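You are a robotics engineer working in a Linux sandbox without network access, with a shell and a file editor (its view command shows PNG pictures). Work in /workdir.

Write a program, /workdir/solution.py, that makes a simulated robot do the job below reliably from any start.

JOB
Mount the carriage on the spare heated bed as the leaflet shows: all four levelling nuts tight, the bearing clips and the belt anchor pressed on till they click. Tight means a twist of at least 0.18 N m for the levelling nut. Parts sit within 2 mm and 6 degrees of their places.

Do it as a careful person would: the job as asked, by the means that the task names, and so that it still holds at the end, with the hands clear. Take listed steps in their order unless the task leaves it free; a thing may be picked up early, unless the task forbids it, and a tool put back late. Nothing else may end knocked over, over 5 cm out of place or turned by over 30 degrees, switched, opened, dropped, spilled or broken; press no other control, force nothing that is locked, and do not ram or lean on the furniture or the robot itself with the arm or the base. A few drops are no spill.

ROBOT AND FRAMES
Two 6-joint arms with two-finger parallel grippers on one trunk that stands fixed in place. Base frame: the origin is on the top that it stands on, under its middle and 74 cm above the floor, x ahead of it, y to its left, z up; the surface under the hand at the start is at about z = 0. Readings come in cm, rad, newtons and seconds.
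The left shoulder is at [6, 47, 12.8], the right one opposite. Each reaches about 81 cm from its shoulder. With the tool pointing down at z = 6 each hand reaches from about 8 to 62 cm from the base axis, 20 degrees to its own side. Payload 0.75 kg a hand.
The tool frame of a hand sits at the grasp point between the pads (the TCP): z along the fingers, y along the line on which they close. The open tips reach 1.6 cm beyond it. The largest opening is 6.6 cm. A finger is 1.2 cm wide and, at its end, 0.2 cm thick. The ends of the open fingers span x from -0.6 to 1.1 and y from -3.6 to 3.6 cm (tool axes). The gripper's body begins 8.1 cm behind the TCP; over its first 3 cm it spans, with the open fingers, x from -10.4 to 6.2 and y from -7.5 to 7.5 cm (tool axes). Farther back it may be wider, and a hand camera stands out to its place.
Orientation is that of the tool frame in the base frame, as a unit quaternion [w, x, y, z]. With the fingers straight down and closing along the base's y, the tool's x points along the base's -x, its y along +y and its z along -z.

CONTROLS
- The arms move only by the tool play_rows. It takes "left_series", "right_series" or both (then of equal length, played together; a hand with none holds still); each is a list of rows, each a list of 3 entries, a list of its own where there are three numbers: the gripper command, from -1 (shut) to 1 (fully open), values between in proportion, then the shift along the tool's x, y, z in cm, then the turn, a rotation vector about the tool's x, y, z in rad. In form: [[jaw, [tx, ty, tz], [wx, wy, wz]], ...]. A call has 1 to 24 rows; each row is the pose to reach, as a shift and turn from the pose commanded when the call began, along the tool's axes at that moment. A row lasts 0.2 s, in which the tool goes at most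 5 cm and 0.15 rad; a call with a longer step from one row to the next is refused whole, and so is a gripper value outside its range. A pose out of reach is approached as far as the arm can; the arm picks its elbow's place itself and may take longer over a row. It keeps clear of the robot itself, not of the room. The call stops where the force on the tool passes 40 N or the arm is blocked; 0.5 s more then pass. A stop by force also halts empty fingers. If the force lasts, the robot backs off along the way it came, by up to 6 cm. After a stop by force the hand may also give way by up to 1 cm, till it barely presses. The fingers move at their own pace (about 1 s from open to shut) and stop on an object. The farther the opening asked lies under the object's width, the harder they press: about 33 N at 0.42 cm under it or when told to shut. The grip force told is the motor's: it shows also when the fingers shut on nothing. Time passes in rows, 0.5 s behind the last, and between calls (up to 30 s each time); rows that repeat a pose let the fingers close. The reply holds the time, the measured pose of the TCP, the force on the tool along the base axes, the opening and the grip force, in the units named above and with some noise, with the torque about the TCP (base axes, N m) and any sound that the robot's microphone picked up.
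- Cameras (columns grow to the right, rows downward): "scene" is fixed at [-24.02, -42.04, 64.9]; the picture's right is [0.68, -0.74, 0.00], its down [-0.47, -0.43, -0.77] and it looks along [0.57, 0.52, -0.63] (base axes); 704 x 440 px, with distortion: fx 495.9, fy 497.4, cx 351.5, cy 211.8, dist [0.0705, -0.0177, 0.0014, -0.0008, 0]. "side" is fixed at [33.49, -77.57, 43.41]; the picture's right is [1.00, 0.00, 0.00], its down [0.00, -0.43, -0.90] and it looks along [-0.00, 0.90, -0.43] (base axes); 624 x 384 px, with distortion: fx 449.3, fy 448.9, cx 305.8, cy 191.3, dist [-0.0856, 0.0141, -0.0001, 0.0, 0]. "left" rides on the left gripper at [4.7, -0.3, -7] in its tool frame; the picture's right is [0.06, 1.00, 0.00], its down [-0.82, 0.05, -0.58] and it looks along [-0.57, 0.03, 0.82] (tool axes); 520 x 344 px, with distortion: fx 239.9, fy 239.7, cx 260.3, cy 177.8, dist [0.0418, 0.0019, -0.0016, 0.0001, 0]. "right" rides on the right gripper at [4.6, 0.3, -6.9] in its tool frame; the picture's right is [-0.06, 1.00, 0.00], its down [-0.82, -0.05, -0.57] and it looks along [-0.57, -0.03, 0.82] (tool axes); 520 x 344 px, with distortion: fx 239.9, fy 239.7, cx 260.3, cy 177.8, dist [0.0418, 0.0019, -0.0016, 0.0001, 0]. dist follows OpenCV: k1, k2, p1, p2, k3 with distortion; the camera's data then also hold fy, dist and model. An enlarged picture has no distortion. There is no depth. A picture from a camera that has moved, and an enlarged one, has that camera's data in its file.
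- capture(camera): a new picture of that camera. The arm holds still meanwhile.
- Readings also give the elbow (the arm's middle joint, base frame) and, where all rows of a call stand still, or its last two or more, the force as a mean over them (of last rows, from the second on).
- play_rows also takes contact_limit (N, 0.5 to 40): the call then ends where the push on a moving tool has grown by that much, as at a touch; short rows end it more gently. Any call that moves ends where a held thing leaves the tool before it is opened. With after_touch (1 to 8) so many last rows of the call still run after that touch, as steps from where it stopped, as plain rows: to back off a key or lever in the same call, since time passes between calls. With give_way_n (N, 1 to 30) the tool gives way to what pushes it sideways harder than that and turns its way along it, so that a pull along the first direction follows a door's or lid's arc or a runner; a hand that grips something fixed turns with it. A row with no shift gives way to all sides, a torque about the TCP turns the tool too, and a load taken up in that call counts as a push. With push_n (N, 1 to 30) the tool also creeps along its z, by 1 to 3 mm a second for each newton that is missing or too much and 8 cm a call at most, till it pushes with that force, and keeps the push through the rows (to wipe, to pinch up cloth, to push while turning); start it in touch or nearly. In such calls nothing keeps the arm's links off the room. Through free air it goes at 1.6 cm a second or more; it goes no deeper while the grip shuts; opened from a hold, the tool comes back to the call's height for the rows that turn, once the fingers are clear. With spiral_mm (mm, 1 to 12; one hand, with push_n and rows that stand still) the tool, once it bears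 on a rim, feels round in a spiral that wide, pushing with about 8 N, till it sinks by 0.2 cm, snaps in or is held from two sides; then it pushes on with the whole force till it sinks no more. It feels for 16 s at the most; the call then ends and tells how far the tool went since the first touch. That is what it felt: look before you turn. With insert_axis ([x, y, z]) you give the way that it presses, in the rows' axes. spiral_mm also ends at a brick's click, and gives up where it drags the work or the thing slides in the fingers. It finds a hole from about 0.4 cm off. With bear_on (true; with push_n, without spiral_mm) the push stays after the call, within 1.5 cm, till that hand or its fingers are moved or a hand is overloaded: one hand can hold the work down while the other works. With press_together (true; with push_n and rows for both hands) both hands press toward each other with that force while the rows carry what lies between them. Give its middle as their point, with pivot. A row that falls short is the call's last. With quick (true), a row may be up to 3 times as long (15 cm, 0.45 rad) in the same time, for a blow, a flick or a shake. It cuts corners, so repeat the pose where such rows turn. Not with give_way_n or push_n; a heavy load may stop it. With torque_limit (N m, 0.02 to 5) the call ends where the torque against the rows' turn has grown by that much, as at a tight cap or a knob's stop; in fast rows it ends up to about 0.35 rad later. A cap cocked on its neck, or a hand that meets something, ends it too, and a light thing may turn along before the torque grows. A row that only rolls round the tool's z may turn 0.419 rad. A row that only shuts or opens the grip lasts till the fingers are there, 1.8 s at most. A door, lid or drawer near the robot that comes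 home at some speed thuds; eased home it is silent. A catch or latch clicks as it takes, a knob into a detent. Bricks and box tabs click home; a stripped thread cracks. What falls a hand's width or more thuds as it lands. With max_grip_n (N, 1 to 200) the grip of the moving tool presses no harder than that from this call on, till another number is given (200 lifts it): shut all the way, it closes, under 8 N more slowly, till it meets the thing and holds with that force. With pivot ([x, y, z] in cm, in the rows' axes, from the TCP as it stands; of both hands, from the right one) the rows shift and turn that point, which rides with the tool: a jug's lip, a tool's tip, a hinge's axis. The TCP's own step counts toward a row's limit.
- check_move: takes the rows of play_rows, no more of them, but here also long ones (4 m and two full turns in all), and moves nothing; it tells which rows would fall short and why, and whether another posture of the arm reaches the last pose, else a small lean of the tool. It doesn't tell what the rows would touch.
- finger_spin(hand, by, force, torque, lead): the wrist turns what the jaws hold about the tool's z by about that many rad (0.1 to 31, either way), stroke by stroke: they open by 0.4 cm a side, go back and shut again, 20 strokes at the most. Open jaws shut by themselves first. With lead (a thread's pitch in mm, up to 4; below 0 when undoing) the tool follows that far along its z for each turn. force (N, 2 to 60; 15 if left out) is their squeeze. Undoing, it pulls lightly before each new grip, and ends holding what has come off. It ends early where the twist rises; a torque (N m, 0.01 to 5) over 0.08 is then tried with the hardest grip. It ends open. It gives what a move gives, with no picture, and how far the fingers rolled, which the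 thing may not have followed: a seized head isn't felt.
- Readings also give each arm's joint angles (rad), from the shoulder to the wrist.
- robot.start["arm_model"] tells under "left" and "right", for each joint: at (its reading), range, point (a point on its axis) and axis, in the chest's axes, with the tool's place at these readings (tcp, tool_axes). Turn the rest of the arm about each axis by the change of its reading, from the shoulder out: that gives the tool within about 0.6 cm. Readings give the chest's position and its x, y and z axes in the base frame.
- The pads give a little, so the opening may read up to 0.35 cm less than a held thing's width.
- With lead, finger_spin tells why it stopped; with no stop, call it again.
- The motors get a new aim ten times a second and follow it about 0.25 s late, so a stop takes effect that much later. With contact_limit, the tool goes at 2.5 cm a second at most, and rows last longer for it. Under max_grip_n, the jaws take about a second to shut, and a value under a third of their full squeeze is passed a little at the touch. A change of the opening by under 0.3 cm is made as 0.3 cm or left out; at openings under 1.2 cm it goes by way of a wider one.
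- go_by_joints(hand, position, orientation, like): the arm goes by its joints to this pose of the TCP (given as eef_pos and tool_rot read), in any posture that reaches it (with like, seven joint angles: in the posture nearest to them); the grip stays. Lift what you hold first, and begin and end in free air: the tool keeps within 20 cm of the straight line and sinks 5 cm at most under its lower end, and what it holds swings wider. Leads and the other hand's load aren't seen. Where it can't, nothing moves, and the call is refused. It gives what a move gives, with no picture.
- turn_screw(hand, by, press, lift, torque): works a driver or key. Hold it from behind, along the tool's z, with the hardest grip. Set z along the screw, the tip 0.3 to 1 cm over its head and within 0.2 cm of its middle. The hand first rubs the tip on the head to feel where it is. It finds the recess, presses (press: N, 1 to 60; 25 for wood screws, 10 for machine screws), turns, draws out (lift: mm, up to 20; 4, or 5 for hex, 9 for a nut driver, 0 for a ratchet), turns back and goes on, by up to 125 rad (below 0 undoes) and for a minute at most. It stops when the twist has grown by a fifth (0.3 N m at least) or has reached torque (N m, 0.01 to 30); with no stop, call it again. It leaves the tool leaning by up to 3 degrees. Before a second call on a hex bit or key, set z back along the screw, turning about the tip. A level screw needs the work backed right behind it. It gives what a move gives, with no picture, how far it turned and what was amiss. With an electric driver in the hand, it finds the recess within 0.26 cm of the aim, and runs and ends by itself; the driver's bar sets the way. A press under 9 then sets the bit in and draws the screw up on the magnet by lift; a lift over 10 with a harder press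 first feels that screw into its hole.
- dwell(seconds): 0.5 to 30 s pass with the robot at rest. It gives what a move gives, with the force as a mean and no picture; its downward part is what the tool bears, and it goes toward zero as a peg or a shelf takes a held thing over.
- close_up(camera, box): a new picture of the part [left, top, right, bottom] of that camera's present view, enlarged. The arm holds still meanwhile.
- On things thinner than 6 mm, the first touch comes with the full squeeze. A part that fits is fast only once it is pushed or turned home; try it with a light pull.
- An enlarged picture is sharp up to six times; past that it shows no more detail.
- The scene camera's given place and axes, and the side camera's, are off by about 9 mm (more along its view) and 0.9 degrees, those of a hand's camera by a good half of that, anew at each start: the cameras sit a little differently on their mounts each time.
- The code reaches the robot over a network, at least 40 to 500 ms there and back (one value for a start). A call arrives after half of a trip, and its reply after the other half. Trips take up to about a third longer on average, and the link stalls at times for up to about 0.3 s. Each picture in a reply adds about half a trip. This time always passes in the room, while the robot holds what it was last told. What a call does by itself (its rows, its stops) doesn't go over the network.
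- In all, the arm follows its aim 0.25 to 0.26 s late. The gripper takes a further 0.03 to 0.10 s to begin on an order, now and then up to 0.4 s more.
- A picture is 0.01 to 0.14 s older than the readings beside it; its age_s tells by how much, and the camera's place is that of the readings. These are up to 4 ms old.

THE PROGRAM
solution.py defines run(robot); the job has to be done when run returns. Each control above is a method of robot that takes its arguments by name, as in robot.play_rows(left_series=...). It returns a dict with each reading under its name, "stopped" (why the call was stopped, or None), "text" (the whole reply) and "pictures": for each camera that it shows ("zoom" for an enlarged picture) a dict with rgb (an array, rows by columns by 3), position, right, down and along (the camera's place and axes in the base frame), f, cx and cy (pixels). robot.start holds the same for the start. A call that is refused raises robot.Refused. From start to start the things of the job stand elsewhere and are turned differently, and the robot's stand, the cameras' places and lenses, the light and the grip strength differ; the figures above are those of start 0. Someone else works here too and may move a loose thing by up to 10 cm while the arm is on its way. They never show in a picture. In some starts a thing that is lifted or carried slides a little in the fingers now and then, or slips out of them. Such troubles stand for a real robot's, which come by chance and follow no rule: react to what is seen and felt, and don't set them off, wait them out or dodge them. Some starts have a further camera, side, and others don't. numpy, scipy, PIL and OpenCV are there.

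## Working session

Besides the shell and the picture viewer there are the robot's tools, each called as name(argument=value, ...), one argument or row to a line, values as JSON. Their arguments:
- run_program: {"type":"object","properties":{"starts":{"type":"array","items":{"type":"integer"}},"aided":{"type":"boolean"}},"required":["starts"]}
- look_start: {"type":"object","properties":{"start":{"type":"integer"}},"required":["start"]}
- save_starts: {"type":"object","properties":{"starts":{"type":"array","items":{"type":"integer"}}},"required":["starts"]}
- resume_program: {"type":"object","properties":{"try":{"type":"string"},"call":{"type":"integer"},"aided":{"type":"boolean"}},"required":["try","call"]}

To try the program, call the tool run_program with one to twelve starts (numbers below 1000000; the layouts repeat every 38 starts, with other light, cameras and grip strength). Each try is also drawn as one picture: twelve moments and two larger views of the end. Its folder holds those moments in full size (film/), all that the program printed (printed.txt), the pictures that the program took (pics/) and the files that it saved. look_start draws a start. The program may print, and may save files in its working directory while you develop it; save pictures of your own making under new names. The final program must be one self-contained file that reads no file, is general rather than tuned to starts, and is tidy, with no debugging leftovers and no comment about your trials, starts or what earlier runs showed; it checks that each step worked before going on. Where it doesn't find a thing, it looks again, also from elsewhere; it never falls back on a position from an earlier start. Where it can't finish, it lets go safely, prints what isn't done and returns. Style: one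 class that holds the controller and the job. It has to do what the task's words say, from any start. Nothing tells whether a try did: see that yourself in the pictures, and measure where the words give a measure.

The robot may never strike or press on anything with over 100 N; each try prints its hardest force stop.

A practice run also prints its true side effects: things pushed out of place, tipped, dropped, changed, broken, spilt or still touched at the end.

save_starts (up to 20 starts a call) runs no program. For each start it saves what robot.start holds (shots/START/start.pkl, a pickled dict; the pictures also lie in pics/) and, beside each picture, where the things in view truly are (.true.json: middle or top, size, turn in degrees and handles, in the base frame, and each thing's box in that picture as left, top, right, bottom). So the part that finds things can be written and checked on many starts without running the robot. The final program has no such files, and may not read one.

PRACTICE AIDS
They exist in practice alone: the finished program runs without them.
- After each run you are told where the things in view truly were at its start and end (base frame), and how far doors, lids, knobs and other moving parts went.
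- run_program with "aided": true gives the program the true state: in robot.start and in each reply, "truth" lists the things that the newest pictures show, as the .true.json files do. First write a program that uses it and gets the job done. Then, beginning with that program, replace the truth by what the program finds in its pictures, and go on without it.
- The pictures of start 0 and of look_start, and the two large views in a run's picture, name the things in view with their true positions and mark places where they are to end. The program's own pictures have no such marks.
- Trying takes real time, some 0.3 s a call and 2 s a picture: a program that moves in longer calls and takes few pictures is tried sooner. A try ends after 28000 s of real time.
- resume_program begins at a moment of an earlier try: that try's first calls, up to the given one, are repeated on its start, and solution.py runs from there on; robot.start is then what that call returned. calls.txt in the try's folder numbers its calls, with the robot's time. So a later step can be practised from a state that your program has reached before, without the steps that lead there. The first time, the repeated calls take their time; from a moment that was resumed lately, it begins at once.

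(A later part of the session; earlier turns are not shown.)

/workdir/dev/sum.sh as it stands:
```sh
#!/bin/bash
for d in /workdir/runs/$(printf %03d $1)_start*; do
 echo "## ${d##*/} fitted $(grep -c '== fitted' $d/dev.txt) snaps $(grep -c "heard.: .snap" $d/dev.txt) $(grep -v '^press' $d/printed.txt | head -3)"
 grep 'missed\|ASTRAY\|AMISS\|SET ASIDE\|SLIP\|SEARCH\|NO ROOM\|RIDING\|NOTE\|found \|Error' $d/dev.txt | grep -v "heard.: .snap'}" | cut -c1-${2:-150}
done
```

run_program(
  starts=[232,233,234,235,236,237,238,239,240,241,242,243],
)

```text
start 232: the program ran to its end; ended at 1007 s after 645 calls; force stops 1, the hardest at 56 N; side effects: none; picture: runs/050_start232/film.png
truly, at the start (base frame, cm): bed carriage middle [29.1, 41.7, 1.5], turned 165.0 degrees; silicone spacer middle [13.8, 7.4, 0.9], turned -135.0 degrees; linear bearing middle [27.4, -14.4, 0.7], turned 135.0 degrees; silicone spacer middle [18.9, 6.2, 0.9], turned 130.0 degrees; linear bearing middle [47.2, -7.4, 0.7], turned -159.0 degrees; silicone spacer middle [17.5, -25.8, 0.9], turned -17.0 degrees; linear bearing middle [21.6, -16.8, 0.7], turned -44.0 degrees; silicone spacer middle [46.1, -25.1, 0.9], turned 97.0 degrees; linear bearing middle [52.5, 0.8, 0.7], turned -25.0 degrees; levelling nut middle [44.8, -15.5, 0.5], turned -22.0 degrees; levelling nut middle [17.7, 17.1, 0.5], turned -131.0 degrees; levelling nut middle [6.9, -12.5, 0.5], turned 23.0 degrees; levelling nut middle [51.9, -26.2, 0.5], turned 155.0 degrees; bearing clip middle [64.9, -19.3, 1.0], turned 165.0 degrees; bearing clip middle [48.5, 15.6, 1.0], turned -146.0 degrees; bearing clip middle [25.5, -8.5, 1.0], turned 125.0 degrees
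truly, at the end (base frame, cm): bed carriage middle [42.3, 6.2, 4.2], turned 86.0 degrees; silicone spacer middle [35.6, 16.8, 2.6], turned -131.0 degrees; linear bearing middle [27.4, -14.4, 0.7], turned 135.0 degrees; silicone spacer middle [50.6, 15.7, 2.6], turned 77.0 degrees; linear bearing middle [47.2, -7.4, 0.7], turned -159.0 degrees; silicone spacer middle [34.2, -3.2, 2.6], turned -10.0 degrees; linear bearing middle [21.6, -16.8, 0.7], turned -44.0 degrees; silicone spacer middle [49.2, -4.2, 2.6], turned 153.0 degrees; linear bearing middle [52.5, 0.8, 0.7], turned -25.0 degrees; levelling nut middle [42.2, -2.2, 3.8], turned 3.0 degrees; levelling nut middle [17.7, 17.1, 0.5], turned -131.0 degrees; levelling nut middle [49.1, -4.3, 4.4], turned 139.0 degrees; levelling nut middle [42.3, -2.5, 2.2], turned -149.0 degrees; bearing clip middle [64.9, -19.3, 1.0], turned 165.0 degrees; bearing clip middle [53.8, 14.7, 1.0], turned -92.0 degrees; bearing clip middle [25.5, -8.5, 1.0], turned 125.0 degrees
Not done: a nut stays loose on its stud. Still to be mounted: nut, nut, nut, nut, bearing, bearing, bearing, bearing, clip, clip, clip, clip, anchor.
press None stops 1, the hardest at 56 N

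start 233: the program ran to its end; ended at 2678 s after 1443 calls; force stops 0; side effects: none; picture: runs/050_start233/film.png
truly, at the start (base frame, cm): bed carriage middle [28.6, 55.1, 1.8], turned 32.0 degrees; silicone spacer middle [25.3, -11.2, 0.9], turned 2.0 degrees; linear bearing middle [20.6, -7.7, 0.7], turned 94.0 degrees; silicone spacer middle [21.3, -2.5, 0.9], turned 163.0 degrees; linear bearing middle [40.8, 2.6, 0.7], turned -171.0 degrees; silicone spacer middle [24.9, -5.2, 0.9], turned -104.0 degrees; linear bearing middle [48.8, -19.2, 0.7], turned 32.0 degrees; silicone spacer middle [38.8, -21.7, 0.9], turned 6.0 degrees; linear bearing middle [8.7, -15.8, 0.7], turned -17.0 degrees; levelling nut middle [61.2, -10.2, 0.5], turned -121.0 degrees; levelling nut middle [41.4, -2.9, 0.5], turned 146.0 degrees; levelling nut middle [11.9, -22.6, 0.5], turned 143.0 degrees; levelling nut middle [44.5, 19.0, 0.5], turned -170.0 degrees; bearing clip middle [17.2, -11.6, 1.0], turned -11.0 degrees; bearing clip middle [35.6, 1.7, 1.0], turned 2.0 degrees; bearing clip middle [11.7, 13.2, 1.0], turned -64.0 degrees
truly, at the end (base frame, cm): bed carriage middle [29.7, 18.1, 3.5], turned 90.0 degrees; silicone spacer middle [22.2, 8.0, 2.0], turned -8.0 degrees; linear bearing middle [33.0, 13.0, 4.0], turned -90.0 degrees; silicone spacer middle [37.2, 8.1, 2.0], turned -9.0 degrees; linear bearing middle [26.2, 23.4, 4.0], turned 90.0 degrees; silicone spacer middle [22.2, 28.1, 2.0], turned -64.0 degrees; linear bearing middle [26.3, 13.0, 4.0], turned -90.0 degrees; linear bearing middle [33.0, 23.4, 4.0], turned -90.0 degrees; levelling nut middle [37.2, 28.1, 3.8], turned -141.0 degrees; levelling nut middle [22.2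, 28.1, 3.8], turned -70.0 degrees; levelling nut middle [22.2, 8.1, 3.8], turned 93.0 degrees; levelling nut middle [37.2, 8.1, 3.8], turned -33.0 degrees; bearing clip middle [33.1, 23.3, 4.3], turned -90.0 degrees; bearing clip middle [26.3, 23.3, 4.3], turned 90.0 degrees; bearing clip middle [26.3, 12.9, 4.3], turned 90.0 degrees; bearing clip middle [33.1, 12.9, 4.3], turned -90.0 degrees
press None stops None

start 234: the program ran to its end; ended at 2633 s after 1485 calls; force stops 0; side effects: none; picture: runs/050_start234/film.png
truly, at the start (base frame, cm): bed carriage middle [34.2, 38.0, 1.9], turned 124.0 degrees; silicone spacer middle [22.7, 17.6, 0.9], turned 52.0 degrees; linear bearing middle [53.9, -23.8, 0.7], turned 61.0 degrees; silicone spacer middle [23.5, -10.2, 0.9], turned -13.0 degrees; linear bearing middle [49.1, 18.7, 0.7], turned 70.0 degrees; silicone spacer middle [22.9, -14.7, 0.9], turned 70.0 degrees; linear bearing middle [17.8, -6.5, 0.7], turned 21.0 degrees; silicone spacer middle [4.3, -12.5, 0.9], turned 179.0 degrees; linear bearing middle [50.2, -36.9, 0.7], turned -78.0 degrees; levelling nut middle [12.6, 7.4, 0.5], turned 178.0 degrees; levelling nut middle [43.7, -13.0, 0.5], turned 51.0 degrees; levelling nut middle [50.6, 9.4, 0.5], turned -50.0 degrees; levelling nut middle [50.9, -10.3, 0.5], turned 87.0 degrees; bearing clip middle [42.0, -19.5, 1.0], turned -135.0 degrees; bearing clip middle [48.5, 2.0, 1.0], turned 114.0 degrees; bearing clip middle [48.0, -30.9, 1.0], turned 107.0 degrees
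truly, at the end (base frame, cm): bed carriage middle [34.8, 8.0, 3.5], turned 90.0 degrees; silicone spacer middle [27.3, 17.9, 2.0], turned 5.0 degrees; linear bearing middle [53.9, -23.8, 0.7], turned 61.0 degrees; silicone spacer middle [27.3, -2.0, 2.0], turned -7.0 degrees; silicone spacer middle [42.3, -2.0, 2.0], turned 111.0 degrees; linear bearing middle [17.8, -6.5, 0.7], turned 21.0 degrees; silicone spacer middle [42.3, 17.9, 2.0], turned 174.0 degrees; linear bearing middle [50.2, -36.9, 0.7], turned -78.0 degrees; levelling nut middle [27.3, 18.0, 3.8], turned 160.0 degrees; levelling nut middle [42.3, -2.1, 3.8], turned 67.0 degrees; levelling nut middle [27.3, -2.0, 3.8], turned 69.0 degrees; levelling nut middle [29.9, -1.3, 1.6], turned 134.0 degrees; bearing clip middle [42.0, -19.5, 1.0], turned -135.0 degrees; bearing clip middle [48.5, 2.0, 1.0], turned 114.0 degrees; bearing clip middle [48.0, -30.9, 1.0], turned 107.0 degrees; bearing clip middle [39.9, -27.5, 1.0], turned 25.0 degrees
Not done: no nut could be picked up. Still to be mounted: nut, bearing, bearing, bearing, bearing, clip, clip, clip, clip, anchor.
press None stops None

start 235: the program ran to its end; ended at 2955 s after 1620 calls; force stops 0; side effects: none; picture: runs/050_start235/film.png
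truly, at the start (base frame, cm): bed carriage middle [33.5, 38.0, 1.9], turned -137.0 degrees; silicone spacer middle [30.3, -30.4, 0.9], turned -132.0 degrees; linear bearing middle [20.5, 13.8, 0.7], turned -170.0 degrees; silicone spacer middle [13.3, -31.2, 0.9], turned -85.0 degrees; linear bearing middle [54.1, -33.6, 0.7], turned 63.0 degrees; silicone spacer middle [12.6, 7.0, 0.9], turned 74.0 degrees; linear bearing middle [16.0, -0.1, 0.7], turned 83.0 degrees; silicone spacer middle [46.6, -14.1, 0.9], turned 169.0 degrees; linear bearing middle [27.8, -12.4, 0.7], turned -33.0 degrees; levelling nut middle [48.3, 16.0, 0.5], turned 164.0 degrees; levelling nut middle [57.8, -21.0, 0.5], turned -74.0 degrees; levelling nut middle [50.1, -0.6, 0.5], turned 71.0 degrees; levelling nut middle [43.3, -21.0, 0.5], turned -6.0 degrees; bearing clip middle [42.4, -10.9, 1.0], turned -101.0 degrees; bearing clip middle [21.7, -23.5, 1.0], turned 40.0 degrees; bearing clip middle [51.2, -18.4, 1.0], turned -29.0 degrees
truly, at the end (base frame, cm): bed carriage middle [34.7, 8.1, 3.5], turned 90.0 degrees; silicone spacer middle [42.2, 18.0, 2.0], turned -146.0 degrees; linear bearing middle [31.3, 13.4, 4.0], turned 90.0 degrees; silicone spacer middle [27.2, -2.0, 2.0], turned -98.0 degrees; linear bearing middle [31.2, 2.9, 4.0], turned 89.0 degrees; silicone spacer middle [27.3, 18.0, 2.0], turned 114.0 degrees; linear bearing middle [38.1, 2.9, 4.0], turned -90.0 degrees; silicone spacer middle [42.2, -1.9, 2.0], turned -142.0 degrees; linear bearing middle [38.1, 13.3, 4.0], turned -90.0 degrees; levelling nut middle [27.2, 18.0, 3.8], turned 97.0 degrees; levelling nut middle [27.2, -2.0, 3.8], turned 41.0 degrees; levelling nut middle [42.2, 18.1,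 3.8], turned 160.0 degrees; levelling nut middle [42.2, -1.9, 3.8], turned 24.0 degrees; bearing clip middle [31.3, 2.9, 4.3], turned -90.0 degrees; bearing clip middle [38.1, 13.3, 4.3], turned -90.0 degrees; bearing clip middle [31.3, 13.3, 4.3], turned 90.0 degrees
press None stops None

start 236: the program ran to its end; ended at 2695 s after 1477 calls; force stops 0; side effects: none; picture: runs/050_start236/film.png
truly, at the start (base frame, cm): bed carriage middle [30.4, 51.7, 1.8], turned -124.0 degrees; silicone spacer middle [16.1, 27.7, 0.9], turned -167.0 degrees; linear bearing middle [44.0, 13.4, 0.7], turned 62.0 degrees; silicone spacer middle [42.3, 5.4, 0.9], turned 63.0 degrees; linear bearing middle [43.0, -6.9, 0.7], turned -33.0 degrees; silicone spacer middle [15.5, -7.4, 0.9], turned -36.0 degrees; linear bearing middle [19.4, -6.7, 0.7], turned 88.0 degrees; silicone spacer middle [22.8, 2.5, 0.9], turned -28.0 degrees; linear bearing middle [13.3, 20.9, 0.7], turned 42.0 degrees; levelling nut middle [25.2, -11.6, 0.5], turned -177.0 degrees; levelling nut middle [6.6, -16.9, 0.5], turned -177.0 degrees; levelling nut middle [50.0, -3.5, 0.5], turned 104.0 degrees; levelling nut middle [36.8, -14.5, 0.5], turned -174.0 degrees; bearing clip middle [8.6, 21.3, 1.0], turned 53.0 degrees; bearing clip middle [12.3, -17.3, 1.0], turned -55.0 degrees; bearing clip middle [17.7, -18.1, 1.0], turned 3.0 degrees
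truly, at the end (base frame, cm): bed carriage middle [29.7, 18.1, 3.5], turned 90.0 degrees; silicone spacer middle [37.2, 28.1, 2.0], turned 159.0 degrees; linear bearing middle [26.2, 23.4, 4.0], turned 90.0 degrees; silicone spacer middle [37.3, 8.1, 2.0], turned -127.0 degrees; linear bearing middle [33.0, 23.4, 4.0], turned 90.0 degrees; silicone spacer middle [22.3, 8.1, 2.0], turned -37.0 degrees; linear bearing middle [33.1, 12.9, 4.0], turned -90.0 degrees; silicone spacer middle [22.2, 28.0, 2.0], turned -22.0 degrees; linear bearing middle [26.3, 12.9, 4.0], turned -90.0 degrees; levelling nut middle [22.2, 28.1, 3.8], turned 119.0 degrees; levelling nut middle [37.2, 8.1, 3.8], turned 141.0 degrees; levelling nut middle [37.2, 28.1, 3.8], turned 56.0 degrees; levelling nut middle [22.2, 8.1, 3.8], turned 168.0 degrees; bearing clip middle [33.1, 12.9, 4.3], turned -90.0 degrees; bearing clip middle [26.3, 12.9, 4.3], turned 90.0 degrees; bearing clip middle [26.3, 23.3, 4.3], turned 90.0 degrees
press None stops None

start 237: the program ran to its end; ended at 2389 s after 1591 calls; force stops 0; side effects: none; picture: runs/050_start237/film.png
truly, at the start (base frame, cm): bed carriage middle [40.5, 41.9, 1.8], turned -19.0 degrees; silicone spacer middle [42.2, -28.4, 0.9], turned 163.0 degrees; linear bearing middle [28.0, -24.7, 0.7], turned 48.0 degrees; silicone spacer middle [21.6, -0.5, 0.9], turned 162.0 degrees; linear bearing middle [19.0, -5.4, 0.7], turned -144.0 degrees; silicone spacer middle [27.8, -29.5, 0.9], turned 103.0 degrees; linear bearing middle [24.6, -18.7, 0.7], turned 29.0 degrees; silicone spacer middle [39.2, -7.6, 0.9], turned 21.0 degrees; linear bearing middle [31.7, -32.7, 0.7], turned 108.0 degrees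; levelling nut middle [41.8, -13.2, 0.5], turned 13.0 degrees; levelling nut middle [28.3, -12.3, 0.5], turned 63.0 degrees; levelling nut middle [15.2, 0.5, 0.5], turned 40.0 degrees; levelling nut middle [52.8, -14.0, 0.5], turned -43.0 degrees; bearing clip middle [48.0, 3.6, 1.0], turned 47.0 degrees; bearing clip middle [54.4, 10.0, 1.0], turned 160.0 degrees; bearing clip middle [13.2, -15.8, 1.0], turned 36.0 degrees
truly, at the end (base frame, cm): bed carriage middle [34.8, 8.1, 3.5], turned -90.0 degrees; silicone spacer middle [42.3, -1.9, 2.0], turned -154.0 degrees; linear bearing middle [31.4, 13.4, 4.0], turned 90.0 degrees; silicone spacer middle [27.3, 18.1, 2.0], turned -158.0 degrees; linear bearing middle [38.1, 2.9, 4.0], turned 90.0 degrees; silicone spacer middle [42.2, 18.1, 2.0], turned 82.0 degrees; linear bearing middle [31.3, 2.9, 4.0], turned 90.0 degrees; silicone spacer middle [27.2, -1.9, 2.0], turned 37.0 degrees; linear bearing middle [38.2, 13.3, 4.0], turned 90.0 degrees; levelling nut middle [42.2, -1.9, 3.8], turned -1.0 degrees; levelling nut middle [27.2, -1.9, 3.8], turned 31.0 degrees; levelling nut middle [27.2, 18.1, 3.8], turned 39.0 degrees; levelling nut middle [42.2, 18.1, 3.8], turned -56.0 degrees; bearing clip middle [31.4, 2.9, 4.3], turned 90.0 degrees; bearing clip middle [38.2, 13.3, 4.3], turned 90.0 degrees; bearing clip middle [31.4, 13.3, 4.3], turned 90.0 degrees
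press None stops None

start 238: the program ran to its end; ended at 2295 s after 1187 calls; force stops 0; side effects: none; picture: runs/050_start238/film.png
truly, at the start (base frame, cm): bed carriage middle [31.1, 37.5, 1.7], turned 34.0 degrees; silicone spacer middle [48.1, 16.1, 0.9], turned -92.0 degrees; linear bearing middle [37.3, 21.6, 0.7], turned 94.0 degrees; silicone spacer middle [43.5, -25.8, 0.9], turned 126.0 degrees; linear bearing middle [9.6, -22.1, 0.7], turned -96.0 degrees; silicone spacer middle [44.3, -21.3, 0.9], turned -95.0 degrees; linear bearing middle [48.5, -19.7, 0.7], turned 166.0 degrees; silicone spacer middle [18.6, 5.4, 0.9], turned 105.0 degrees; linear bearing middle [44.0, -6.8, 0.7], turned -132.0 degrees; levelling nut middle [23.8, -20.6, 0.5], turned 41.0 degrees; levelling nut middle [31.0, -30.3, 0.5], turned -51.0 degrees; levelling nut middle [32.0, -8.6, 0.5], turned -50.0 degrees; levelling nut middle [52.3, 1.4, 0.5], turned 78.0 degrees; bearing clip middle [48.9, -8.9, 1.0], turned -84.0 degrees; bearing clip middle [64.2, -25.3, 1.0], turned 69.0 degrees; bearing clip middle [21.7, -8.4, 1.0], turned -112.0 degrees
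truly, at the end (base frame, cm): bed carriage middle [34.7, 8.0, 3.5], turned -90.0 degrees; linear bearing middle [37.3, 21.6, 0.7], turned 94.0 degrees; silicone spacer middle [42.2, 18.0, 2.0], turned 82.0 degrees; linear bearing middle [9.6, -22.1, 0.7], turned -96.0 degrees; silicone spacer middle [27.2, -2.1, 2.0], turned -53.0 degrees; linear bearing middle [48.5, -19.7, 0.7], turned 166.0 degrees; silicone spacer middle [42.2, -2.0, 2.0], turned 112.0 degrees; linear bearing middle [44.0, -6.8, 0.7], turned -132.0 degrees; levelling nut middle [26.4, -8.5, 1.7], turned -113.0 degrees; levelling nut middle [27.2, -2.0, 3.8], turned -47.0 degrees; levelling nut middle [42.2, -2.0, 3.8], turned -65.0 degrees; levelling nut middle [27.2, 18.0, 3.8], turned 30.0 degrees; bearing clip middle [48.9, -8.9, 1.0], turned -84.0 degrees; bearing clip middle [64.2, -25.3, 1.0], turned 69.0 degrees; bearing clip middle [21.7, -8.4, 1.0], turned -112.0 degrees; bearing clip middle [42.2, -31.8, 1.0], turned 145.0 degrees
Not done: no nut could be picked up. Still to be mounted: nut, bearing, bearing, bearing, bearing, clip, clip, clip, clip, anchor.
press None stops None

start 239: the program ran to its end; ended at 2279 s after 1473 calls; force stops 0; side effects: none; picture: runs/050_start239/film.png
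truly, at the start (base frame, cm): bed carriage middle [27.1, 41.3, 1.9], turned -15.0 degrees; silicone spacer middle [10.6, -15.0, 0.9], turned 44.0 degrees; linear bearing middle [47.7, -5.1, 0.7], turned -42.0 degrees; silicone spacer middle [17.0, 11.7, 0.9], turned -125.0 degrees; linear bearing middle [45.2, 16.8, 0.7], turned -16.0 degrees; silicone spacer middle [20.8, -8.4, 0.9], turned 23.0 degrees; linear bearing middle [11.9, 11.1, 0.7], turned 4.0 degrees; silicone spacer middle [15.9, -25.3, 0.9], turned -140.0 degrees; linear bearing middle [50.3, -18.7, 0.7], turned -97.0 degrees; levelling nut middle [45.9, 6.6, 0.5], turned -98.0 degrees; levelling nut middle [38.5, -12.4, 0.5], turned 77.0 degrees; levelling nut middle [15.3, 2.1, 0.5], turned 21.0 degrees; levelling nut middle [41.5, -2.7, 0.5], turned -2.0 degrees; bearing clip middle [53.1, -25.0, 1.0], turned -92.0 degrees; bearing clip middle [41.9, -18.6, 1.0], turned -19.0 degrees; bearing clip middle [24.1, -27.1, 1.0], turned 121.0 degrees
truly, at the end (base frame, cm): bed carriage middle [29.8, 13.1, 3.5], turned -90.0 degrees; silicone spacer middle [22.3, 3.1, 2.0], turned 36.0 degrees; linear bearing middle [33.1, 18.4, 4.0], turned -90.0 degrees; silicone spacer middle [22.3, 23.0, 2.0], turned -80.0 degrees; linear bearing middle [26.3, 18.4, 4.0], turned 90.0 degrees; silicone spacer middle [37.2, 23.1, 2.0], turned -8.0 degrees; linear bearing middle [33.2, 8.0, 4.0], turned 90.0 degrees; silicone spacer middle [37.3, 3.1, 2.0], turned -125.0 degrees; linear bearing middle [26.3, 7.9, 4.0], turned -90.0 degrees; levelling nut middle [22.2, 23.1, 3.8], turned -141.0 degrees; levelling nut middle [22.2, 3.1, 3.8], turned 44.0 degrees; levelling nut middle [37.2, 3.1, 3.8], turned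 -178.0 degrees; levelling nut middle [37.2, 23.1, 3.8], turned -110.0 degrees; bearing clip middle [26.4, 7.9, 4.3], turned 90.0 degrees; bearing clip middle [33.2, 18.3, 4.3], turned -90.0 degrees; bearing clip middle [33.2, 7.9, 4.3], turned 90.0 degrees
press None stops None

start 240: the program ran to its end; ended at 2287 s after 1396 calls; force stops 0; side effects: none; picture: runs/050_start240/film.png
truly, at the start (base frame, cm): bed carriage middle [35.5, 48.4, 1.8], turned -72.0 degrees; silicone spacer middle [27.2, -22.8, 0.9], turned 72.0 degrees; linear bearing middle [41.8, 13.6, 0.7], turned 94.0 degrees; silicone spacer middle [19.4, -23.3, 0.9], turned -59.0 degrees; linear bearing middle [42.5, 3.4, 0.7], turned -31.0 degrees; silicone spacer middle [21.3, -0.5, 0.9], turned -42.0 degrees; linear bearing middle [23.1, -4.7, 0.7], turned -1.0 degrees; silicone spacer middle [42.8, -23.2, 0.9], turned -20.0 degrees; linear bearing middle [23.1, -16.9, 0.7], turned 153.0 degrees; levelling nut middle [40.7, -4.3, 0.5], turned 47.0 degrees; levelling nut middle [32.3, 2.4, 0.5], turned -179.0 degrees; levelling nut middle [11.5, -5.5, 0.5], turned 36.0 degrees; bearing clip middle [4.5, -8.6, 1.0], turned 93.0 degrees; bearing clip middle [17.6, 7.1, 1.0], turned 166.0 degrees; bearing clip middle [53.1, -3.7, 1.0], turned -165.0 degrees; bearing clip middle [44.2, 9.5, 1.0], turned 3.0 degrees
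truly, at the end (base frame, cm): bed carriage middle [29.7, 18.1, 3.5], turned -90.0 degrees; silicone spacer middle [37.2, 28.1, 2.0], turned 41.0 degrees; linear bearing middle [33.0, 23.4, 4.0], turned 90.0 degrees; silicone spacer middle [22.3, 28.1, 2.0], turned 24.0 degrees; linear bearing middle [26.2, 23.4, 4.0], turned -90.0 degrees; silicone spacer middle [37.3, 8.1, 2.0], turned 143.0 degrees; linear bearing middle [33.0, 13.0, 4.0], turned 90.0 degrees; linear bearing middle [26.3, 12.9, 4.0], turned 90.0 degrees; levelling nut middle [37.2, 28.1, 3.8], turned -47.0 degrees; levelling nut middle [22.2, 8.1, 3.8], turned 164.0 degrees; levelling nut middle [22.2, 28.1, 3.8], turned 34.0 degrees; levelling nut middle [37.2, 8.1, 3.8], turned -6.0 degrees; bearing clip middle [26.3, 12.9, 4.3], turned -90.0 degrees; bearing clip middle [26.3, 23.3, 4.3], turned 90.0 degrees; bearing clip middle [33.1, 23.3, 4.3], turned 90.0 degrees; bearing clip middle [33.1, 12.9, 4.3], turned -90.0 degrees
press None stops None

start 241: the program ran to its end; ended at 2317 s after 1452 calls; force stops 0; side effects: none; picture: runs/050_start241/film.png
truly, at the start (base frame, cm): bed carriage middle [25.1, 36.4, 1.5], turned 76.0 degrees; silicone spacer middle [51.8, 3.1, 0.9], turned 178.0 degrees; linear bearing middle [21.1, 15.2, 0.7], turned 141.0 degrees; silicone spacer middle [36.8, -33.3, 0.9], turned -143.0 degrees; linear bearing middle [46.7, -2.1, 0.7], turned 106.0 degrees; silicone spacer middle [42.4, -23.1, 0.9], turned -4.0 degrees; linear bearing middle [47.3, 3.1, 0.7], turned 130.0 degrees; silicone spacer middle [25.5, -9.1, 0.9], turned 115.0 degrees; linear bearing middle [56.0, -16.0, 0.7], turned -153.0 degrees; levelling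 nut middle [55.4, -24.2, 0.5], turned 176.0 degrees; levelling nut middle [48.7, -19.9, 0.5], turned -110.0 degrees; levelling nut middle [51.3, 9.2, 0.5], turned -73.0 degrees; levelling nut middle [47.8, -10.2, 0.5], turned -74.0 degrees; bearing clip middle [19.9, -26.1, 1.0], turned 25.0 degrees; bearing clip middle [30.0, -19.3, 1.0], turned -136.0 degrees; bearing clip middle [53.0, -3.8, 1.0], turned 162.0 degrees
truly, at the end (base frame, cm): bed carriage middle [34.7, 8.1, 3.5], turned 90.0 degrees; silicone spacer middle [42.2, 18.0, 2.0], turned 98.0 degrees; linear bearing middle [38.0, 2.9, 4.0], turned -90.0 degrees; silicone spacer middle [42.3, -2.0, 2.0], turned -74.0 degrees; linear bearing middle [31.3, 2.8, 4.0], turned 90.0 degrees; silicone spacer middle [27.3, -2.0, 2.0], turned 35.0 degrees; linear bearing middle [38.1, 13.3, 4.0], turned -90.0 degrees; silicone spacer middle [27.2, 18.0, 2.0], turned 161.0 degrees; linear bearing middle [31.2, 13.3, 4.0], turned -90.0 degrees; levelling nut middle [27.3, -2.0, 3.8], turned 150.0 degrees; levelling nut middle [42.2, 18.0, 3.8], turned -133.0 degrees; levelling nut middle [27.2, 18.0, 3.8], turned -116.0 degrees; levelling nut middle [42.3, -2.0, 3.8], turned -54.0 degrees; bearing clip middle [38.1, 2.9, 4.3], turned -90.0 degrees; bearing clip middle [31.3, 2.9, 4.3], turned 90.0 degrees; bearing clip middle [38.1, 13.3, 4.3], turned 90.0 degrees
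press None stops None

start 242: the program ran to its end; ended at 3332 s after 1704 calls; force stops 0; side effects: none; picture: runs/050_start242/film.png
truly, at the start (base frame, cm): bed carriage middle [32.1, 42.6, 1.7], turned -56.0 degrees; silicone spacer middle [17.2, -9.0, 0.9], turned 95.0 degrees; linear bearing middle [46.8, -8.7, 0.7], turned 173.0 degrees; silicone spacer middle [49.9, 2.7, 0.9], turned 10.0 degrees; linear bearing middle [38.7, -24.4, 1.0], turned -112.0 degrees; silicone spacer middle [11.3, -1.3, 0.9], turned -88.0 degrees; linear bearing middle [17.3, -13.5, 0.7], turned 39.0 degrees; silicone spacer middle [31.2, -19.3, 0.9], turned -125.0 degrees; linear bearing middle [42.7, -7.6, 0.7], turned 174.0 degrees; levelling nut middle [52.0, 15.6, 0.5], turned 85.0 degrees; levelling nut middle [51.4, 8.3, 0.5], turned 44.0 degrees; levelling nut middle [43.6, -19.8, 0.5], turned -105.0 degrees; levelling nut middle [28.4, -26.1, 0.5], turned 115.0 degrees; bearing clip middle [59.6, -26.5, 1.0], turned 20.0 degrees; bearing clip middle [17.7, -30.2, 1.0], turned 20.0 degrees; bearing clip middle [51.5, -10.6, 1.0], turned -68.0 degrees
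truly, at the end (base frame, cm): bed carriage middle [34.8, 8.0, 3.5], turned -90.0 degrees; silicone spacer middle [27.2, 17.9, 2.0], turned 98.0 degrees; linear bearing middle [31.3, 13.3, 4.0], turned -90.0 degrees; silicone spacer middle [42.3, 17.9, 2.0], turned -62.0 degrees; linear bearing middle [38.2, 13.2, 4.0], turned -90.0 degrees; silicone spacer middle [27.3, -2.0, 2.0], turned -23.0 degrees; linear bearing middle [38.1, 2.8, 4.0], turned 90.0 degrees; silicone spacer middle [42.2, -2.1, 2.0], turned -69.0 degrees; linear bearing middle [31.4, 2.8, 4.0], turned -90.0 degrees; levelling nut middle [27.2, 18.0, 3.8], turned 136.0 degrees; levelling nut middle [42.2, 18.0, 3.8], turned -58.0 degrees; levelling nut middle [42.2, -2.0, 3.8], turned -93.0 degrees; levelling nut middle [27.2, -2.0, 3.8], turned 97.0 degrees; bearing clip middle [31.4, 2.8, 4.3], turned 90.0 degrees; bearing clip middle [31.4, 13.2, 4.3], turned 90.0 degrees; bearing clip middle [38.2, 13.2, 4.3], turned -90.0 degrees
press None stops None

start 243: the program ran to its end; ended at 2756 s after 1592 calls; force stops 0; side effects: none; picture: runs/050_start243/film.png
truly, at the start (base frame, cm): bed carriage middle [41.7, 32.7, 1.8], turned -175.0 degrees; silicone spacer middle [41.4, -18.8, 0.9], turned -46.0 degrees; linear bearing middle [42.3, -24.4, 0.7], turned 51.0 degrees; silicone spacer middle [25.0, -11.5, 0.9], turned 174.0 degrees; linear bearing middle [21.3, -6.6, 0.7], turned -148.0 degrees; silicone spacer middle [21.7, 19.9, 0.9], turned 51.0 degrees; linear bearing middle [59.0, -17.2, 0.7], turned 50.0 degrees; silicone spacer middle [52.5, -25.8, 0.9], turned -66.0 degrees; linear bearing middle [28.4, -8.3, 0.7], turned -9.0 degrees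; levelling nut middle [49.8, -7.4, 0.5], turned -45.0 degrees; levelling nut middle [51.9, -0.1, 0.5], turned -65.0 degrees; levelling nut middle [52.0, 8.5, 0.5], turned 110.0 degrees; levelling nut middle [43.8, -10.8, 0.5], turned 95.0 degrees; bearing clip middle [30.2, -29.7, 1.0], turned 57.0 degrees; bearing clip middle [22.3, -20.3, 1.0], turned 40.0 degrees; bearing clip middle [15.5, 15.6, 1.0], turned -160.0 degrees
truly, at the end (base frame, cm): bed carriage middle [34.8, 8.1, 3.5], turned 90.0 degrees; silicone spacer middle [42.4, 18.1, 2.0], turned -53.0 degrees; linear bearing middle [31.4, 2.8, 4.1], turned 90.0 degrees; silicone spacer middle [27.3, -2.0, 2.0], turned 173.0 degrees; linear bearing middle [38.2, 2.8, 4.0], turned 90.0 degrees; silicone spacer middle [27.3, 18.1, 2.0], turned 53.0 degrees; linear bearing middle [38.2, 13.3, 4.0], turned -90.0 degrees; silicone spacer middle [42.3, -2.0, 2.0], turned -23.0 degrees; linear bearing middle [31.4, 13.2, 4.0], turned 90.0 degrees; levelling nut middle [27.3, -2.0, 3.8], turned -85.0 degrees; levelling nut middle [42.3, 18.1, 3.8], turned -172.0 degrees; levelling nut middle [27.3, 18.0, 3.8], turned 67.0 degrees; levelling nut middle [42.3, -1.9, 3.8], turned 98.0 degrees; bearing clip middle [31.4, 2.9, 4.3], turned -90.0 degrees; bearing clip middle [38.2, 13.3, 4.3], turned -91.0 degrees; bearing clip middle [38.2, 2.9, 4.3], turned 90.0 degrees
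press None stops None
```

```bash
cd /workdir; dev/sum.sh 50 130 | grep -v "row 2" | head -90
```

```text
## 050_start232 fitted 5 snaps 0 Not done: a nut stays loose on its stud. Still to be mounted: nut, nut, nut, nut, bearing, bearing, bearing, bearing, clip, clip, clip, clip, anchor.
[442 709s] NOTE play_rows {'stopped': 'stopped in row 9 (right hand): the force on the tool passed its limit at 56 N (the readings
[459 726s] AMISS nut
[526 824s] AMISS nut
    raise RuntimeError("a nut stays loose on its stud")
RuntimeError: a nut stays loose on its stud
## 050_start233 fitted 18 snaps 5 
[759 1441s] NOTE play_rows {'stopped': 'stopped in row 4 (right hand): the held thing left the tool; the commanded pose is now the
[760 1442s] SLIP the nut has slipped out of the right hand
## 050_start234 fitted 8 snaps 0 Not done: no nut could be picked up. Still to be mounted: nut, bearing, bearing, bearing, bearing, clip, clip, clip, clip, anchor.
[251 397s] NOTE play_rows {'stopped': 'stopped in row 5 (left hand): the held thing left the tool; the commanded pose is now the m
[252 398s] SLIP the carriage has slipped out of the left hand
[745 1135s] NOTE play_rows {'stopped': 'stopped in row 11 (right hand): the held thing left the tool; the commanded pose is now th
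[746 1136s] SLIP the nut has slipped out of the right hand
[782 1200s] ASTRAY [-0.58  0.03 -0.11] 0.4371555566311111
[963 1492s] SEARCH nut
[992 1552s] SEARCH nut
[1023 1623s] SEARCH nut
[1050 1682s] SEARCH nut
[1079 1745s] SEARCH nut
[1107 1803s] SEARCH nut
[1138 1874s] SEARCH nut
[1165 1933s] SEARCH nut
[1194 1995s] SEARCH nut
[1222 2053s] SEARCH nut
[1253 2123s] SEARCH nut
[1280 2182s] SEARCH nut
[1309 2244s] SEARCH nut
[1337 2303s] SEARCH nut
[1368 2374s] SEARCH nut
[1395 2433s] SEARCH nut
[1424 2496s] SEARCH nut
[1452 2554s] SEARCH nut
    raise RuntimeError(f"no {kind} could be picked up")
RuntimeError: no nut could be picked up
## 050_start235 fitted 18 snaps 5 
## 050_start236 fitted 18 snaps 5 
[1017 1914s] NOTE play_rows {'stopped': 'stopped in row 4 (right hand): the held thing left the tool; the commanded pose is now th
[1018 1915s] SLIP the bearing has slipped out of the right hand
[1040 1955s] ASTRAY [-0.61  0.2  -0.12] 0.8400660485549161
## 050_start237 fitted 18 snaps 5 
## 050_start238 fitted 8 snaps 0 Not done: no nut could be picked up. Still to be mounted: nut, bearing, bearing, bearing, bearing, clip, clip, clip, clip, anchor.
[949 1722s] NOTE play_rows {'stopped': 'stopped in row 1 (right hand): the held thing left the tool; the commanded pose is now the
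[950 1724s] SLIP the nut has slipped out of the right hand
[1006 1863s] SEARCH nut
[1069 2010s] SEARCH nut
[1132 2164s] SEARCH nut
    raise RuntimeError(f"no {kind} could be picked up")
RuntimeError: no nut could be picked up
## 050_start239 fitted 18 snaps 5 
## 050_start240 fitted 18 snaps 5 
[288 485s] NOTE play_rows {'stopped': 'stopped in row 6 (left hand): the held thing left the tool; the commanded pose is now the m
[289 486s] SLIP the carriage has slipped out of the left hand
## 050_start241 fitted 18 snaps 5 
## 050_start242 fitted 18 snaps 5 
## 050_start243 fitted 18 snaps 5 
```

```bash
cd /workdir && grep -n "picked nut" runs/050_start232/dev.txt | cut -c1-160; awk '/== fitted carriage/{f=1} f' runs/050_start232/dev.txt | grep -v "trim" | cut -c1-170 | head -150
```

```text
114:[281 456s] picked nut [  6.95 -12.32   0.1 ] [0.31 0.   2.  ] 3.25 right (-10, 0) [0. 0. 0.] [ 0.11 -0.06  0.01]
217:[477 757s] picked nut [ 52.04 -26.04   0.06] [0.26 0.   1.96] 3.27 right (-10, 0) [0. 0. 0.] [-0.07 -0.08 -0.04]
251:[553 879s] picked nut [ 44.93 -15.38   0.04] [0.22 0.   1.88] 3.27 right (-10, 0) [0. 0. 0.] [-0.13 -0.06 -0.12]
[262 425s] == fitted carriage
[276 451s]   feel 0.22 0.00 [  6.97 -12.27] [-0.7, -1.6, 1.0]
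[277 452s]   feel 0.17 0.10 [  6.98 -12.28] [-1.4, -0.1, 1.3]
[278 453s]   feel -0.04 0.04 [  6.98 -12.37] [-0.1, -1.4, 0.7]
[281 456s] picked nut [  6.95 -12.32   0.1 ] [0.31 0.   2.  ] 3.25 right (-10, 0) [0. 0. 0.] [ 0.11 -0.06  0.01]
[286 466s] held 0.76
[286 466s] gauge 0.85/121 [ 0.06  0.15 -0.01  0.43  0.11 -0.05] [0.36 0.01 2.  ] [-0.02  9.9 ]
[289 470s] held 0.76
[289 470s] gauge 0.80/89 [ 0.    0.12 -0.07  0.51  0.47 -0.21] [0.36 0.01 1.99] [-0.05  9.73]
[290 470s] held 0.86
[290 470s] gauge 0.60/53 [ 0.07  0.14 -0.06  0.5   0.48 -0.17] [0.31 0.01 2.03] [-0.15  9.13]
[294 478s]   feel 0.54 0.24 [42.48 -1.56] [2.0, 1.0, 8.0]
[295 479s]   feel 0.55 0.50 [42.48 -1.54] [1.8, 2.1, 11.3]
[295 479s] stop 1.50 [0. 0.] [-0.46 -0.14 -1.44]
[298 482s] held 0.85
[298 482s] gauge 0.79/81 [-0.01  0.13 -0.06  0.71  0.38 -0.14] [0.35 0.01 2.01] [-0.09  8.96]
[299 482s] held 0.87
[299 482s] gauge 0.56/42 [ 0.    0.14 -0.06  0.71  0.37 -0.14] [0.3  0.01 2.04] [-0.27  8.95]
[310 500s]   feel 0.34 0.00 [42.35 -1.8 ] [-1.3, -1.5, 0.9]
[311 501s]   feel 0.10 0.01 [42.36 -1.83] [-1.8, -3.9, 0.7]
[312 502s]   feel -0.10 0.00 [42.32 -1.83] [-3.7, -4.1, 0.0]
[312 502s] stop 0.85 [0. 0.] [-0.09 -0.02 -0.84]
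[314 505s]   feel 0.86 0.25 [42.36 -1.86] [-7.2, -10.6, 4.9]
[315 506s]   feel 0.85 0.49 [42.36 -1.86] [0.0, -1.5, 14.4]
[316 507s]   feel 0.85 0.74 [42.36 -1.85] [-7.9, -9.5, 8.9]
[317 508s]   feel 0.85 0.99 [42.36 -1.84] [-0.7, -1.5, 15.2]
[327 524s] sight nut 0.22/69 [ 0.    0.03  0.44  0.15  1.27 -0.  ]
[329 527s] sight nut 0.83/250 [ -0.12   0.12   0.47   0.42   0.37 -89.71]
[332 532s]   feel 0.42 0.14 [42.42 -1.89] [-3.3, -4.7, 1.1]
[333 533s]   feel 0.06 0.00 [42.4  -1.95] [-8.6, -11.2, -1.4]
[334 534s]   feel 0.07 0.12 [42.4  -1.94] [-6.7, -9.0, -1.7]
[335 535s]   feel -0.02 0.14 [42.43 -1.93] [0.3, 1.2, 2.3]
[337 537s]   grip [ 0.29 -0.02  1.95] 3.25
[339 543s] stroke False [ 0.23 -0.    1.91] 2.69 3.21 [0.0, 0.08, 0.03]
[343 550s] sight nut 0.83/250 [ -0.07   0.09   0.42   0.27   0.4  -89.71]
[347 556s]   grip [0.29 0.01 2.06] 3.29
[349 561s] stroke False [ 0.23 -0.03  1.95] 2.69 3.27 [-0.02, -0.02, 0.05]
[353 567s] sight nut 0.86/256 [ -0.04   0.07   0.37   0.3    0.38 -89.71]
[358 575s]   grip [0.15 0.02 1.91] 3.29
[360 580s] stroke False [ 0.06 -0.07  1.79] 2.7 3.29 [-0.12, 0.0, 0.02]
[366 589s] sight nut 0.85/246 [  0.03  -0.04   0.33   0.12   0.31 -89.71]
[373 599s]   grip [0.21 0.01 2.22] 3.19
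[375 604s] stroke False [0.12 0.02 2.01] 2.69 3.19 [0.13, 0.06, 0.06]
[379 610s] sight nut 0.85/257 [  0.04  -0.02   0.24   0.24   0.45 -89.71]
[381 614s]   grip [0.21 0.   2.17] 3.27
[383 619s] stroke False [ 0.18 -0.    1.93] 2.69 3.23 [-0.16, 0.2, 0.04]
[389 628s] sight nut 0.88/256 [  0.01  -0.06   0.21   0.17   0.18 -89.71]
[392 633s]   feel -0.27 0.00 [42.52 -1.76] [-8.3, -9.0, -1.5]
[396 638s]   grip [0.2  0.03 1.97] 3.29
[398 644s] stroke False [0.25 0.05 1.55] 2.69 3.23 [-0.23, 0.07, 0.12]
[404 654s] sight nut 0.79/240 [  0.03  -0.03   0.13   0.66   0.39 -89.71]
[411 663s]   feel 0.41 0.19 [42.65 -1.67] [-4.0, -4.2, 1.1]
[412 665s]   feel 0.20 0.13 [42.63 -1.68] [-3.1, -3.8, 0.0]
[413 666s]   feel -0.52 0.00 [42.55 -1.76] [3.2, 3.7, 4.2]
[421 676s]   grip [0.11 0.02 1.78] 3.29
[425 680s] sight nut 0.84/240 [  0.    -0.01   0.13   0.41   0.38 -89.71]
[429 686s]   feel -0.22 0.00 [42.47 -1.68] [3.0, 2.7, 2.2]
[437 697s]   grip [ 0.13 -0.02  2.28] 3.25
[439 704s] stroke False [-0.15  0.07  1.81] 2.69 3.21 [0.08, -0.22, 0.05]
[442 709s] NOTE play_rows {'stopped': 'stopped in row 9 (right hand): the force on the tool passed its limit at 56 N (the readings are from after the stop); the commanded
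[444 710s] sight nut 0.09/28 [  0.01   0.07   0.09   0.41   0.32 -89.71]
[447 715s] sight nut 0.06/14 [  0.02   0.04   0.14  -0.2   -0.06 -89.71]
[449 717s] sight nut 0.08/20 [  0.12   0.03   0.14  -0.14   0.02 -89.71]
[451 719s] sight nut 0.07/16 [  0.03   0.07   0.09  -0.68  -0.57 -89.71]
[453 721s] sight nut 0.06/15 [  0.07   0.04   0.12  -0.44  -0.24 -89.71]
[455 723s] sight nut 0.08/18 [  0.07   0.09   0.09  -0.22  -0.07 -89.71]
[457 726s] sight nut 0.05/10 [-0.05 -0.02  0.01  0.16  0.02  0.  ]
[458 726s] sight nut 0.08/24 [-0.03  0.15  0.   -0.44  0.04  0.  ]
[459 726s] sight nut 0.07/9 [ 0.03 -0.13 -0.02  0.1  -0.03  0.  ]
[459 726s] AMISS nut
[473 752s]   feel 0.18 0.13 [ 52.07 -26.15] [-0.8, -1.0, 1.9]
[474 753s]   feel -0.07 0.03 [ 51.99 -26.12] [-2.1, -1.2, 1.1]
[477 757s] picked nut [ 52.04 -26.04   0.06] [0.26 0.   1.96] 3.27 right (-10, 0) [0. 0. 0.] [-0.07 -0.08 -0.04]
[482 764s] held 0.84
[482 764s] gauge 0.16/22 [-0.02  0.22 -0.07  0.06  0.08  0.44] [ 0.29 -0.    1.97] [8.16 4.71]
[485 768s] held 0.90
[485 768s] gauge 0.12/13 [-0.31 -0.09 -0.06 -0.   -0.13  0.1 ] [0.31 0.01 1.91] [8.01 4.7 ]
[486 768s] held 0.87
[486 768s] gauge 0.08/6 [ 0.   -0.23  0.04  0.04 -0.16 -0.6 ] [0.28 0.01 1.95] [7.7  4.57]
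[491 778s]   feel 0.09 0.00 [42.41 -1.77] [-5.7, -7.4, -1.6]
[492 779s]   feel 0.04 0.09 [42.41 -1.78] [0.2, -0.2, 1.8]
[492 779s] stop 0.99 [0. 0.] [-0.15  0.05 -0.98]
[494 781s]   feel 0.98 0.24 [42.44 -1.71] [-0.6, -2.3, 6.7]
[495 782s]   feel 0.62 0.13 [42.45 -1.86] [-4.9, -7.4, 4.7]
[496 784s]   feel 0.52 0.28 [42.47 -1.86] [1.9, 0.4, 8.0]
[497 784s]   feel 0.08 0.09 [42.46 -1.94] [-1.5, -3.8, 5.4]
[498 786s]   feel 0.05 0.19 [42.46 -1.95] [-0.3, -1.4, 6.3]
[499 786s]   feel 0.04 0.28 [42.44 -1.97] [1.6, 0.9, 6.7]
[510 804s] sight nut 0.09/28 [-0.13 -0.08  0.39  0.55  0.07  0.  ]
[512 807s] sight nut 0.07/20 [ 0.02  0.06  0.37 -0.15 -0.66 -0.  ]
[514 810s] sight nut 0.09/29 [-0.16 -0.08  0.39  0.44  0.42 -0.  ]
[516 812s] sight nut 0.11/34 [-0.16 -0.08  0.34  0.94 -0.3   0.  ]
[518 815s] sight nut 0.09/28 [-0.14 -0.08  0.32  0.21 -0.5   0.  ]
[520 818s] sight nut 0.09/28 [-0.14 -0.1   0.45  0.62  0.02  0.  ]
[523 822s] sight nut 0.26/46 [-0.29 -0.16 -0.02 -0.34  0.06  0.  ]
[525 824s] sight nut 0.19/54 [-0.2  -0.06 -0.04  0.82 -0.71  0.01]
[526 824s] sight nut 0.30/40 [-0.32 -0.12 -0.04  0.07  0.03 -0.  ]
[526 824s] AMISS nut
[548 872s]   feel 0.16 0.00 [ 44.85 -15.35] [-1.2, -0.1, 2.2]
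[549 874s]   feel 0.12 0.11 [ 44.85 -15.35] [-0.8, 0.0, 1.5]
[550 875s]   feel -0.12 0.02 [ 44.78 -15.4 ] [-2.3, -1.6, -0.4]
[553 879s] picked nut [ 44.93 -15.38   0.04] [0.22 0.   1.88] 3.27 right (-10, 0) [0. 0. 0.] [-0.13 -0.06 -0.12]
[558 886s] held 0.62
[558 886s] gauge 0.13/18 [ 0.02 -0.23 -0.05 -0.08 -0.1  -0.29] [0.25 0.01 1.85] [6.55 6.66]
[561 890s] held 0.62
[561 890s] gauge 0.08/9 [ 0.01 -0.3   0.02  0.    0.   -0.09] [0.26 0.   1.82] [6.43 6.63]
[562 890s] held 0.69
[562 890s] gauge 0.08/7 [-0.01  0.01 -0.    0.01 -0.   -0.04] [0.22 0.   1.87] [6.02 6.57]
[567 900s]   feel 0.60 0.22 [42.49 -1.75] [-4.1, -4.7, 1.9]
[568 901s]   feel -0.09 0.00 [42.44 -1.86] [-3.0, -4.7, -0.3]
[568 901s] stop 0.86 [0. 0.] [-0.05 -0.01 -0.86]
[570 903s]   feel 0.99 0.24 [42.46 -1.84] [-1.9, -0.6, 7.7]
[571 904s]   feel 0.97 0.47 [42.44 -1.85] [-6.3, -7.7, 6.6]
[572 905s]   feel 0.95 0.70 [42.44 -1.85] [2.0, 0.6, 11.2]
[573 906s]   feel 0.34 0.34 [42.31 -2.01] [-5.6, -7.8, 8.0]
[574 907s]   feel 0.33 0.58 [42.32 -2.02] [-2.5, -4.2, 9.3]
[585 925s] sight nut 0.19/57 [-0.11 -0.12  0.38 -0.97 -0.17  0.  ]
[587 927s] sight nut 0.20/58 [-0.14 -0.12  0.36 -0.9   0.65  0.01]
[589 930s] sight nut 0.19/54 [-0.21 -0.07  0.15  0.33  0.54 -0.  ]
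[591 932s] sight nut 0.17/48 [-0.09 -0.04  0.28 -1.45  0.24  0.01]
[593 935s] sight nut 0.18/55 [-0.02 -0.14  0.42 -1.01  0.35  0.  ]
[595 937s] sight nut 0.17/49 [ 0.01 -0.1   0.35 -1.34 -0.12  0.  ]
[598 942s] sight nut 0.30/53 [-0.27  0.    0.09  0.01 -0.27 -0.  ]
[600 944s] sight nut 0.26/70 [-0.21 -0.01 -0.01 -0.11 -0.93 -0.  ]
[601 944s] sight nut 0.49/64 [-0.31  0.01  0.1  -0.15 -0.69 -0.  ]
[601 944s] misfit nut 0.19/43 [-0.31  0.01  0.1  -0.15 -0.69 -0.  ]
[607 952s] sight nut 0.16/50 [-0.06 -0.07  0.33 -0.83 -0.84 -0.01]
[609 954s] sight nut 0.15/47 [-0.08 -0.09  0.32 -0.72  0.7   0.  ]
[611 956s] sight nut 0.16/51 [-0.02 -0.08  0.27 -0.55 -0.98 -0.01]
[613 959s] sight nut 0.17/51 [-0.1  -0.08  0.33  0.04 -1.02 -0.  ]
[615 961s] sight nut 0.16/50 [-0.02 -0.02  0.3  -0.65 -0.56 -0.  ]
[617 964s] sight nut 0.15/45 [-0.06 -0.04  0.32 -1.48  0.46  0.01]
[620 968s] sight nut 0.36/63 [-0.31 -0.02 -0.05 -0.92 -0.11  0.  ]
[620 968s] misfit nut 0.12/21 [-0.31 -0.02 -0.05 -0.92 -0.11  0.  ]
[626 976s] sight nut 0.14/42 [-0.06 -0.    0.16 -0.73 -0.68 -0.  ]
[628 978s] sight nut 0.17/51 [-0.08 -0.03  0.13  0.23 -0.78  0.  ]
[630 981s] sight nut 0.15/44 [-0.1  -0.02  0.27 -1.1  -0.15  0.  ]
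[632 983s] sight nut 0.18/55 [-0.07 -0.11  0.37  0.16  0.27 -0.  ]
[634 986s] sight nut 0.19/55 [-0.15 -0.13  0.35 -1.48  0.47  0.01]
[636 988s] sight nut 0.15/46 [-0.05 -0.06  0.2  -0.23 -1.06 -0.  ]
[639 992s] sight nut 0.35/56 [-0.19 -0.06  0.09  0.64  0.48 -0.  ]
[640 992s] sight nut 0.26/68 [-0.22 -0.06  0.09  0.44  1.29 -0.01]
[641 992s] sight nut 0.51/64 [-0.34  0.05  0.03 -0.03 -0.81 -0.  ]
[641 992s] misfit nut 0.12/23 [-0.34  0.05  0.03 -0.03 -0.81 -0.  ]
[641 992s] Traceback (most recent call last):
  File "solution.py", line 1897, in work
    self.mount_part(kind, seat)
    ~~~~~~~~~~~~~~~^^^^^^^^^^^^
  File "solution.py", line 1851, in mount_part
    if self.fit_part(self.fetch(kind, seat), seat):
```

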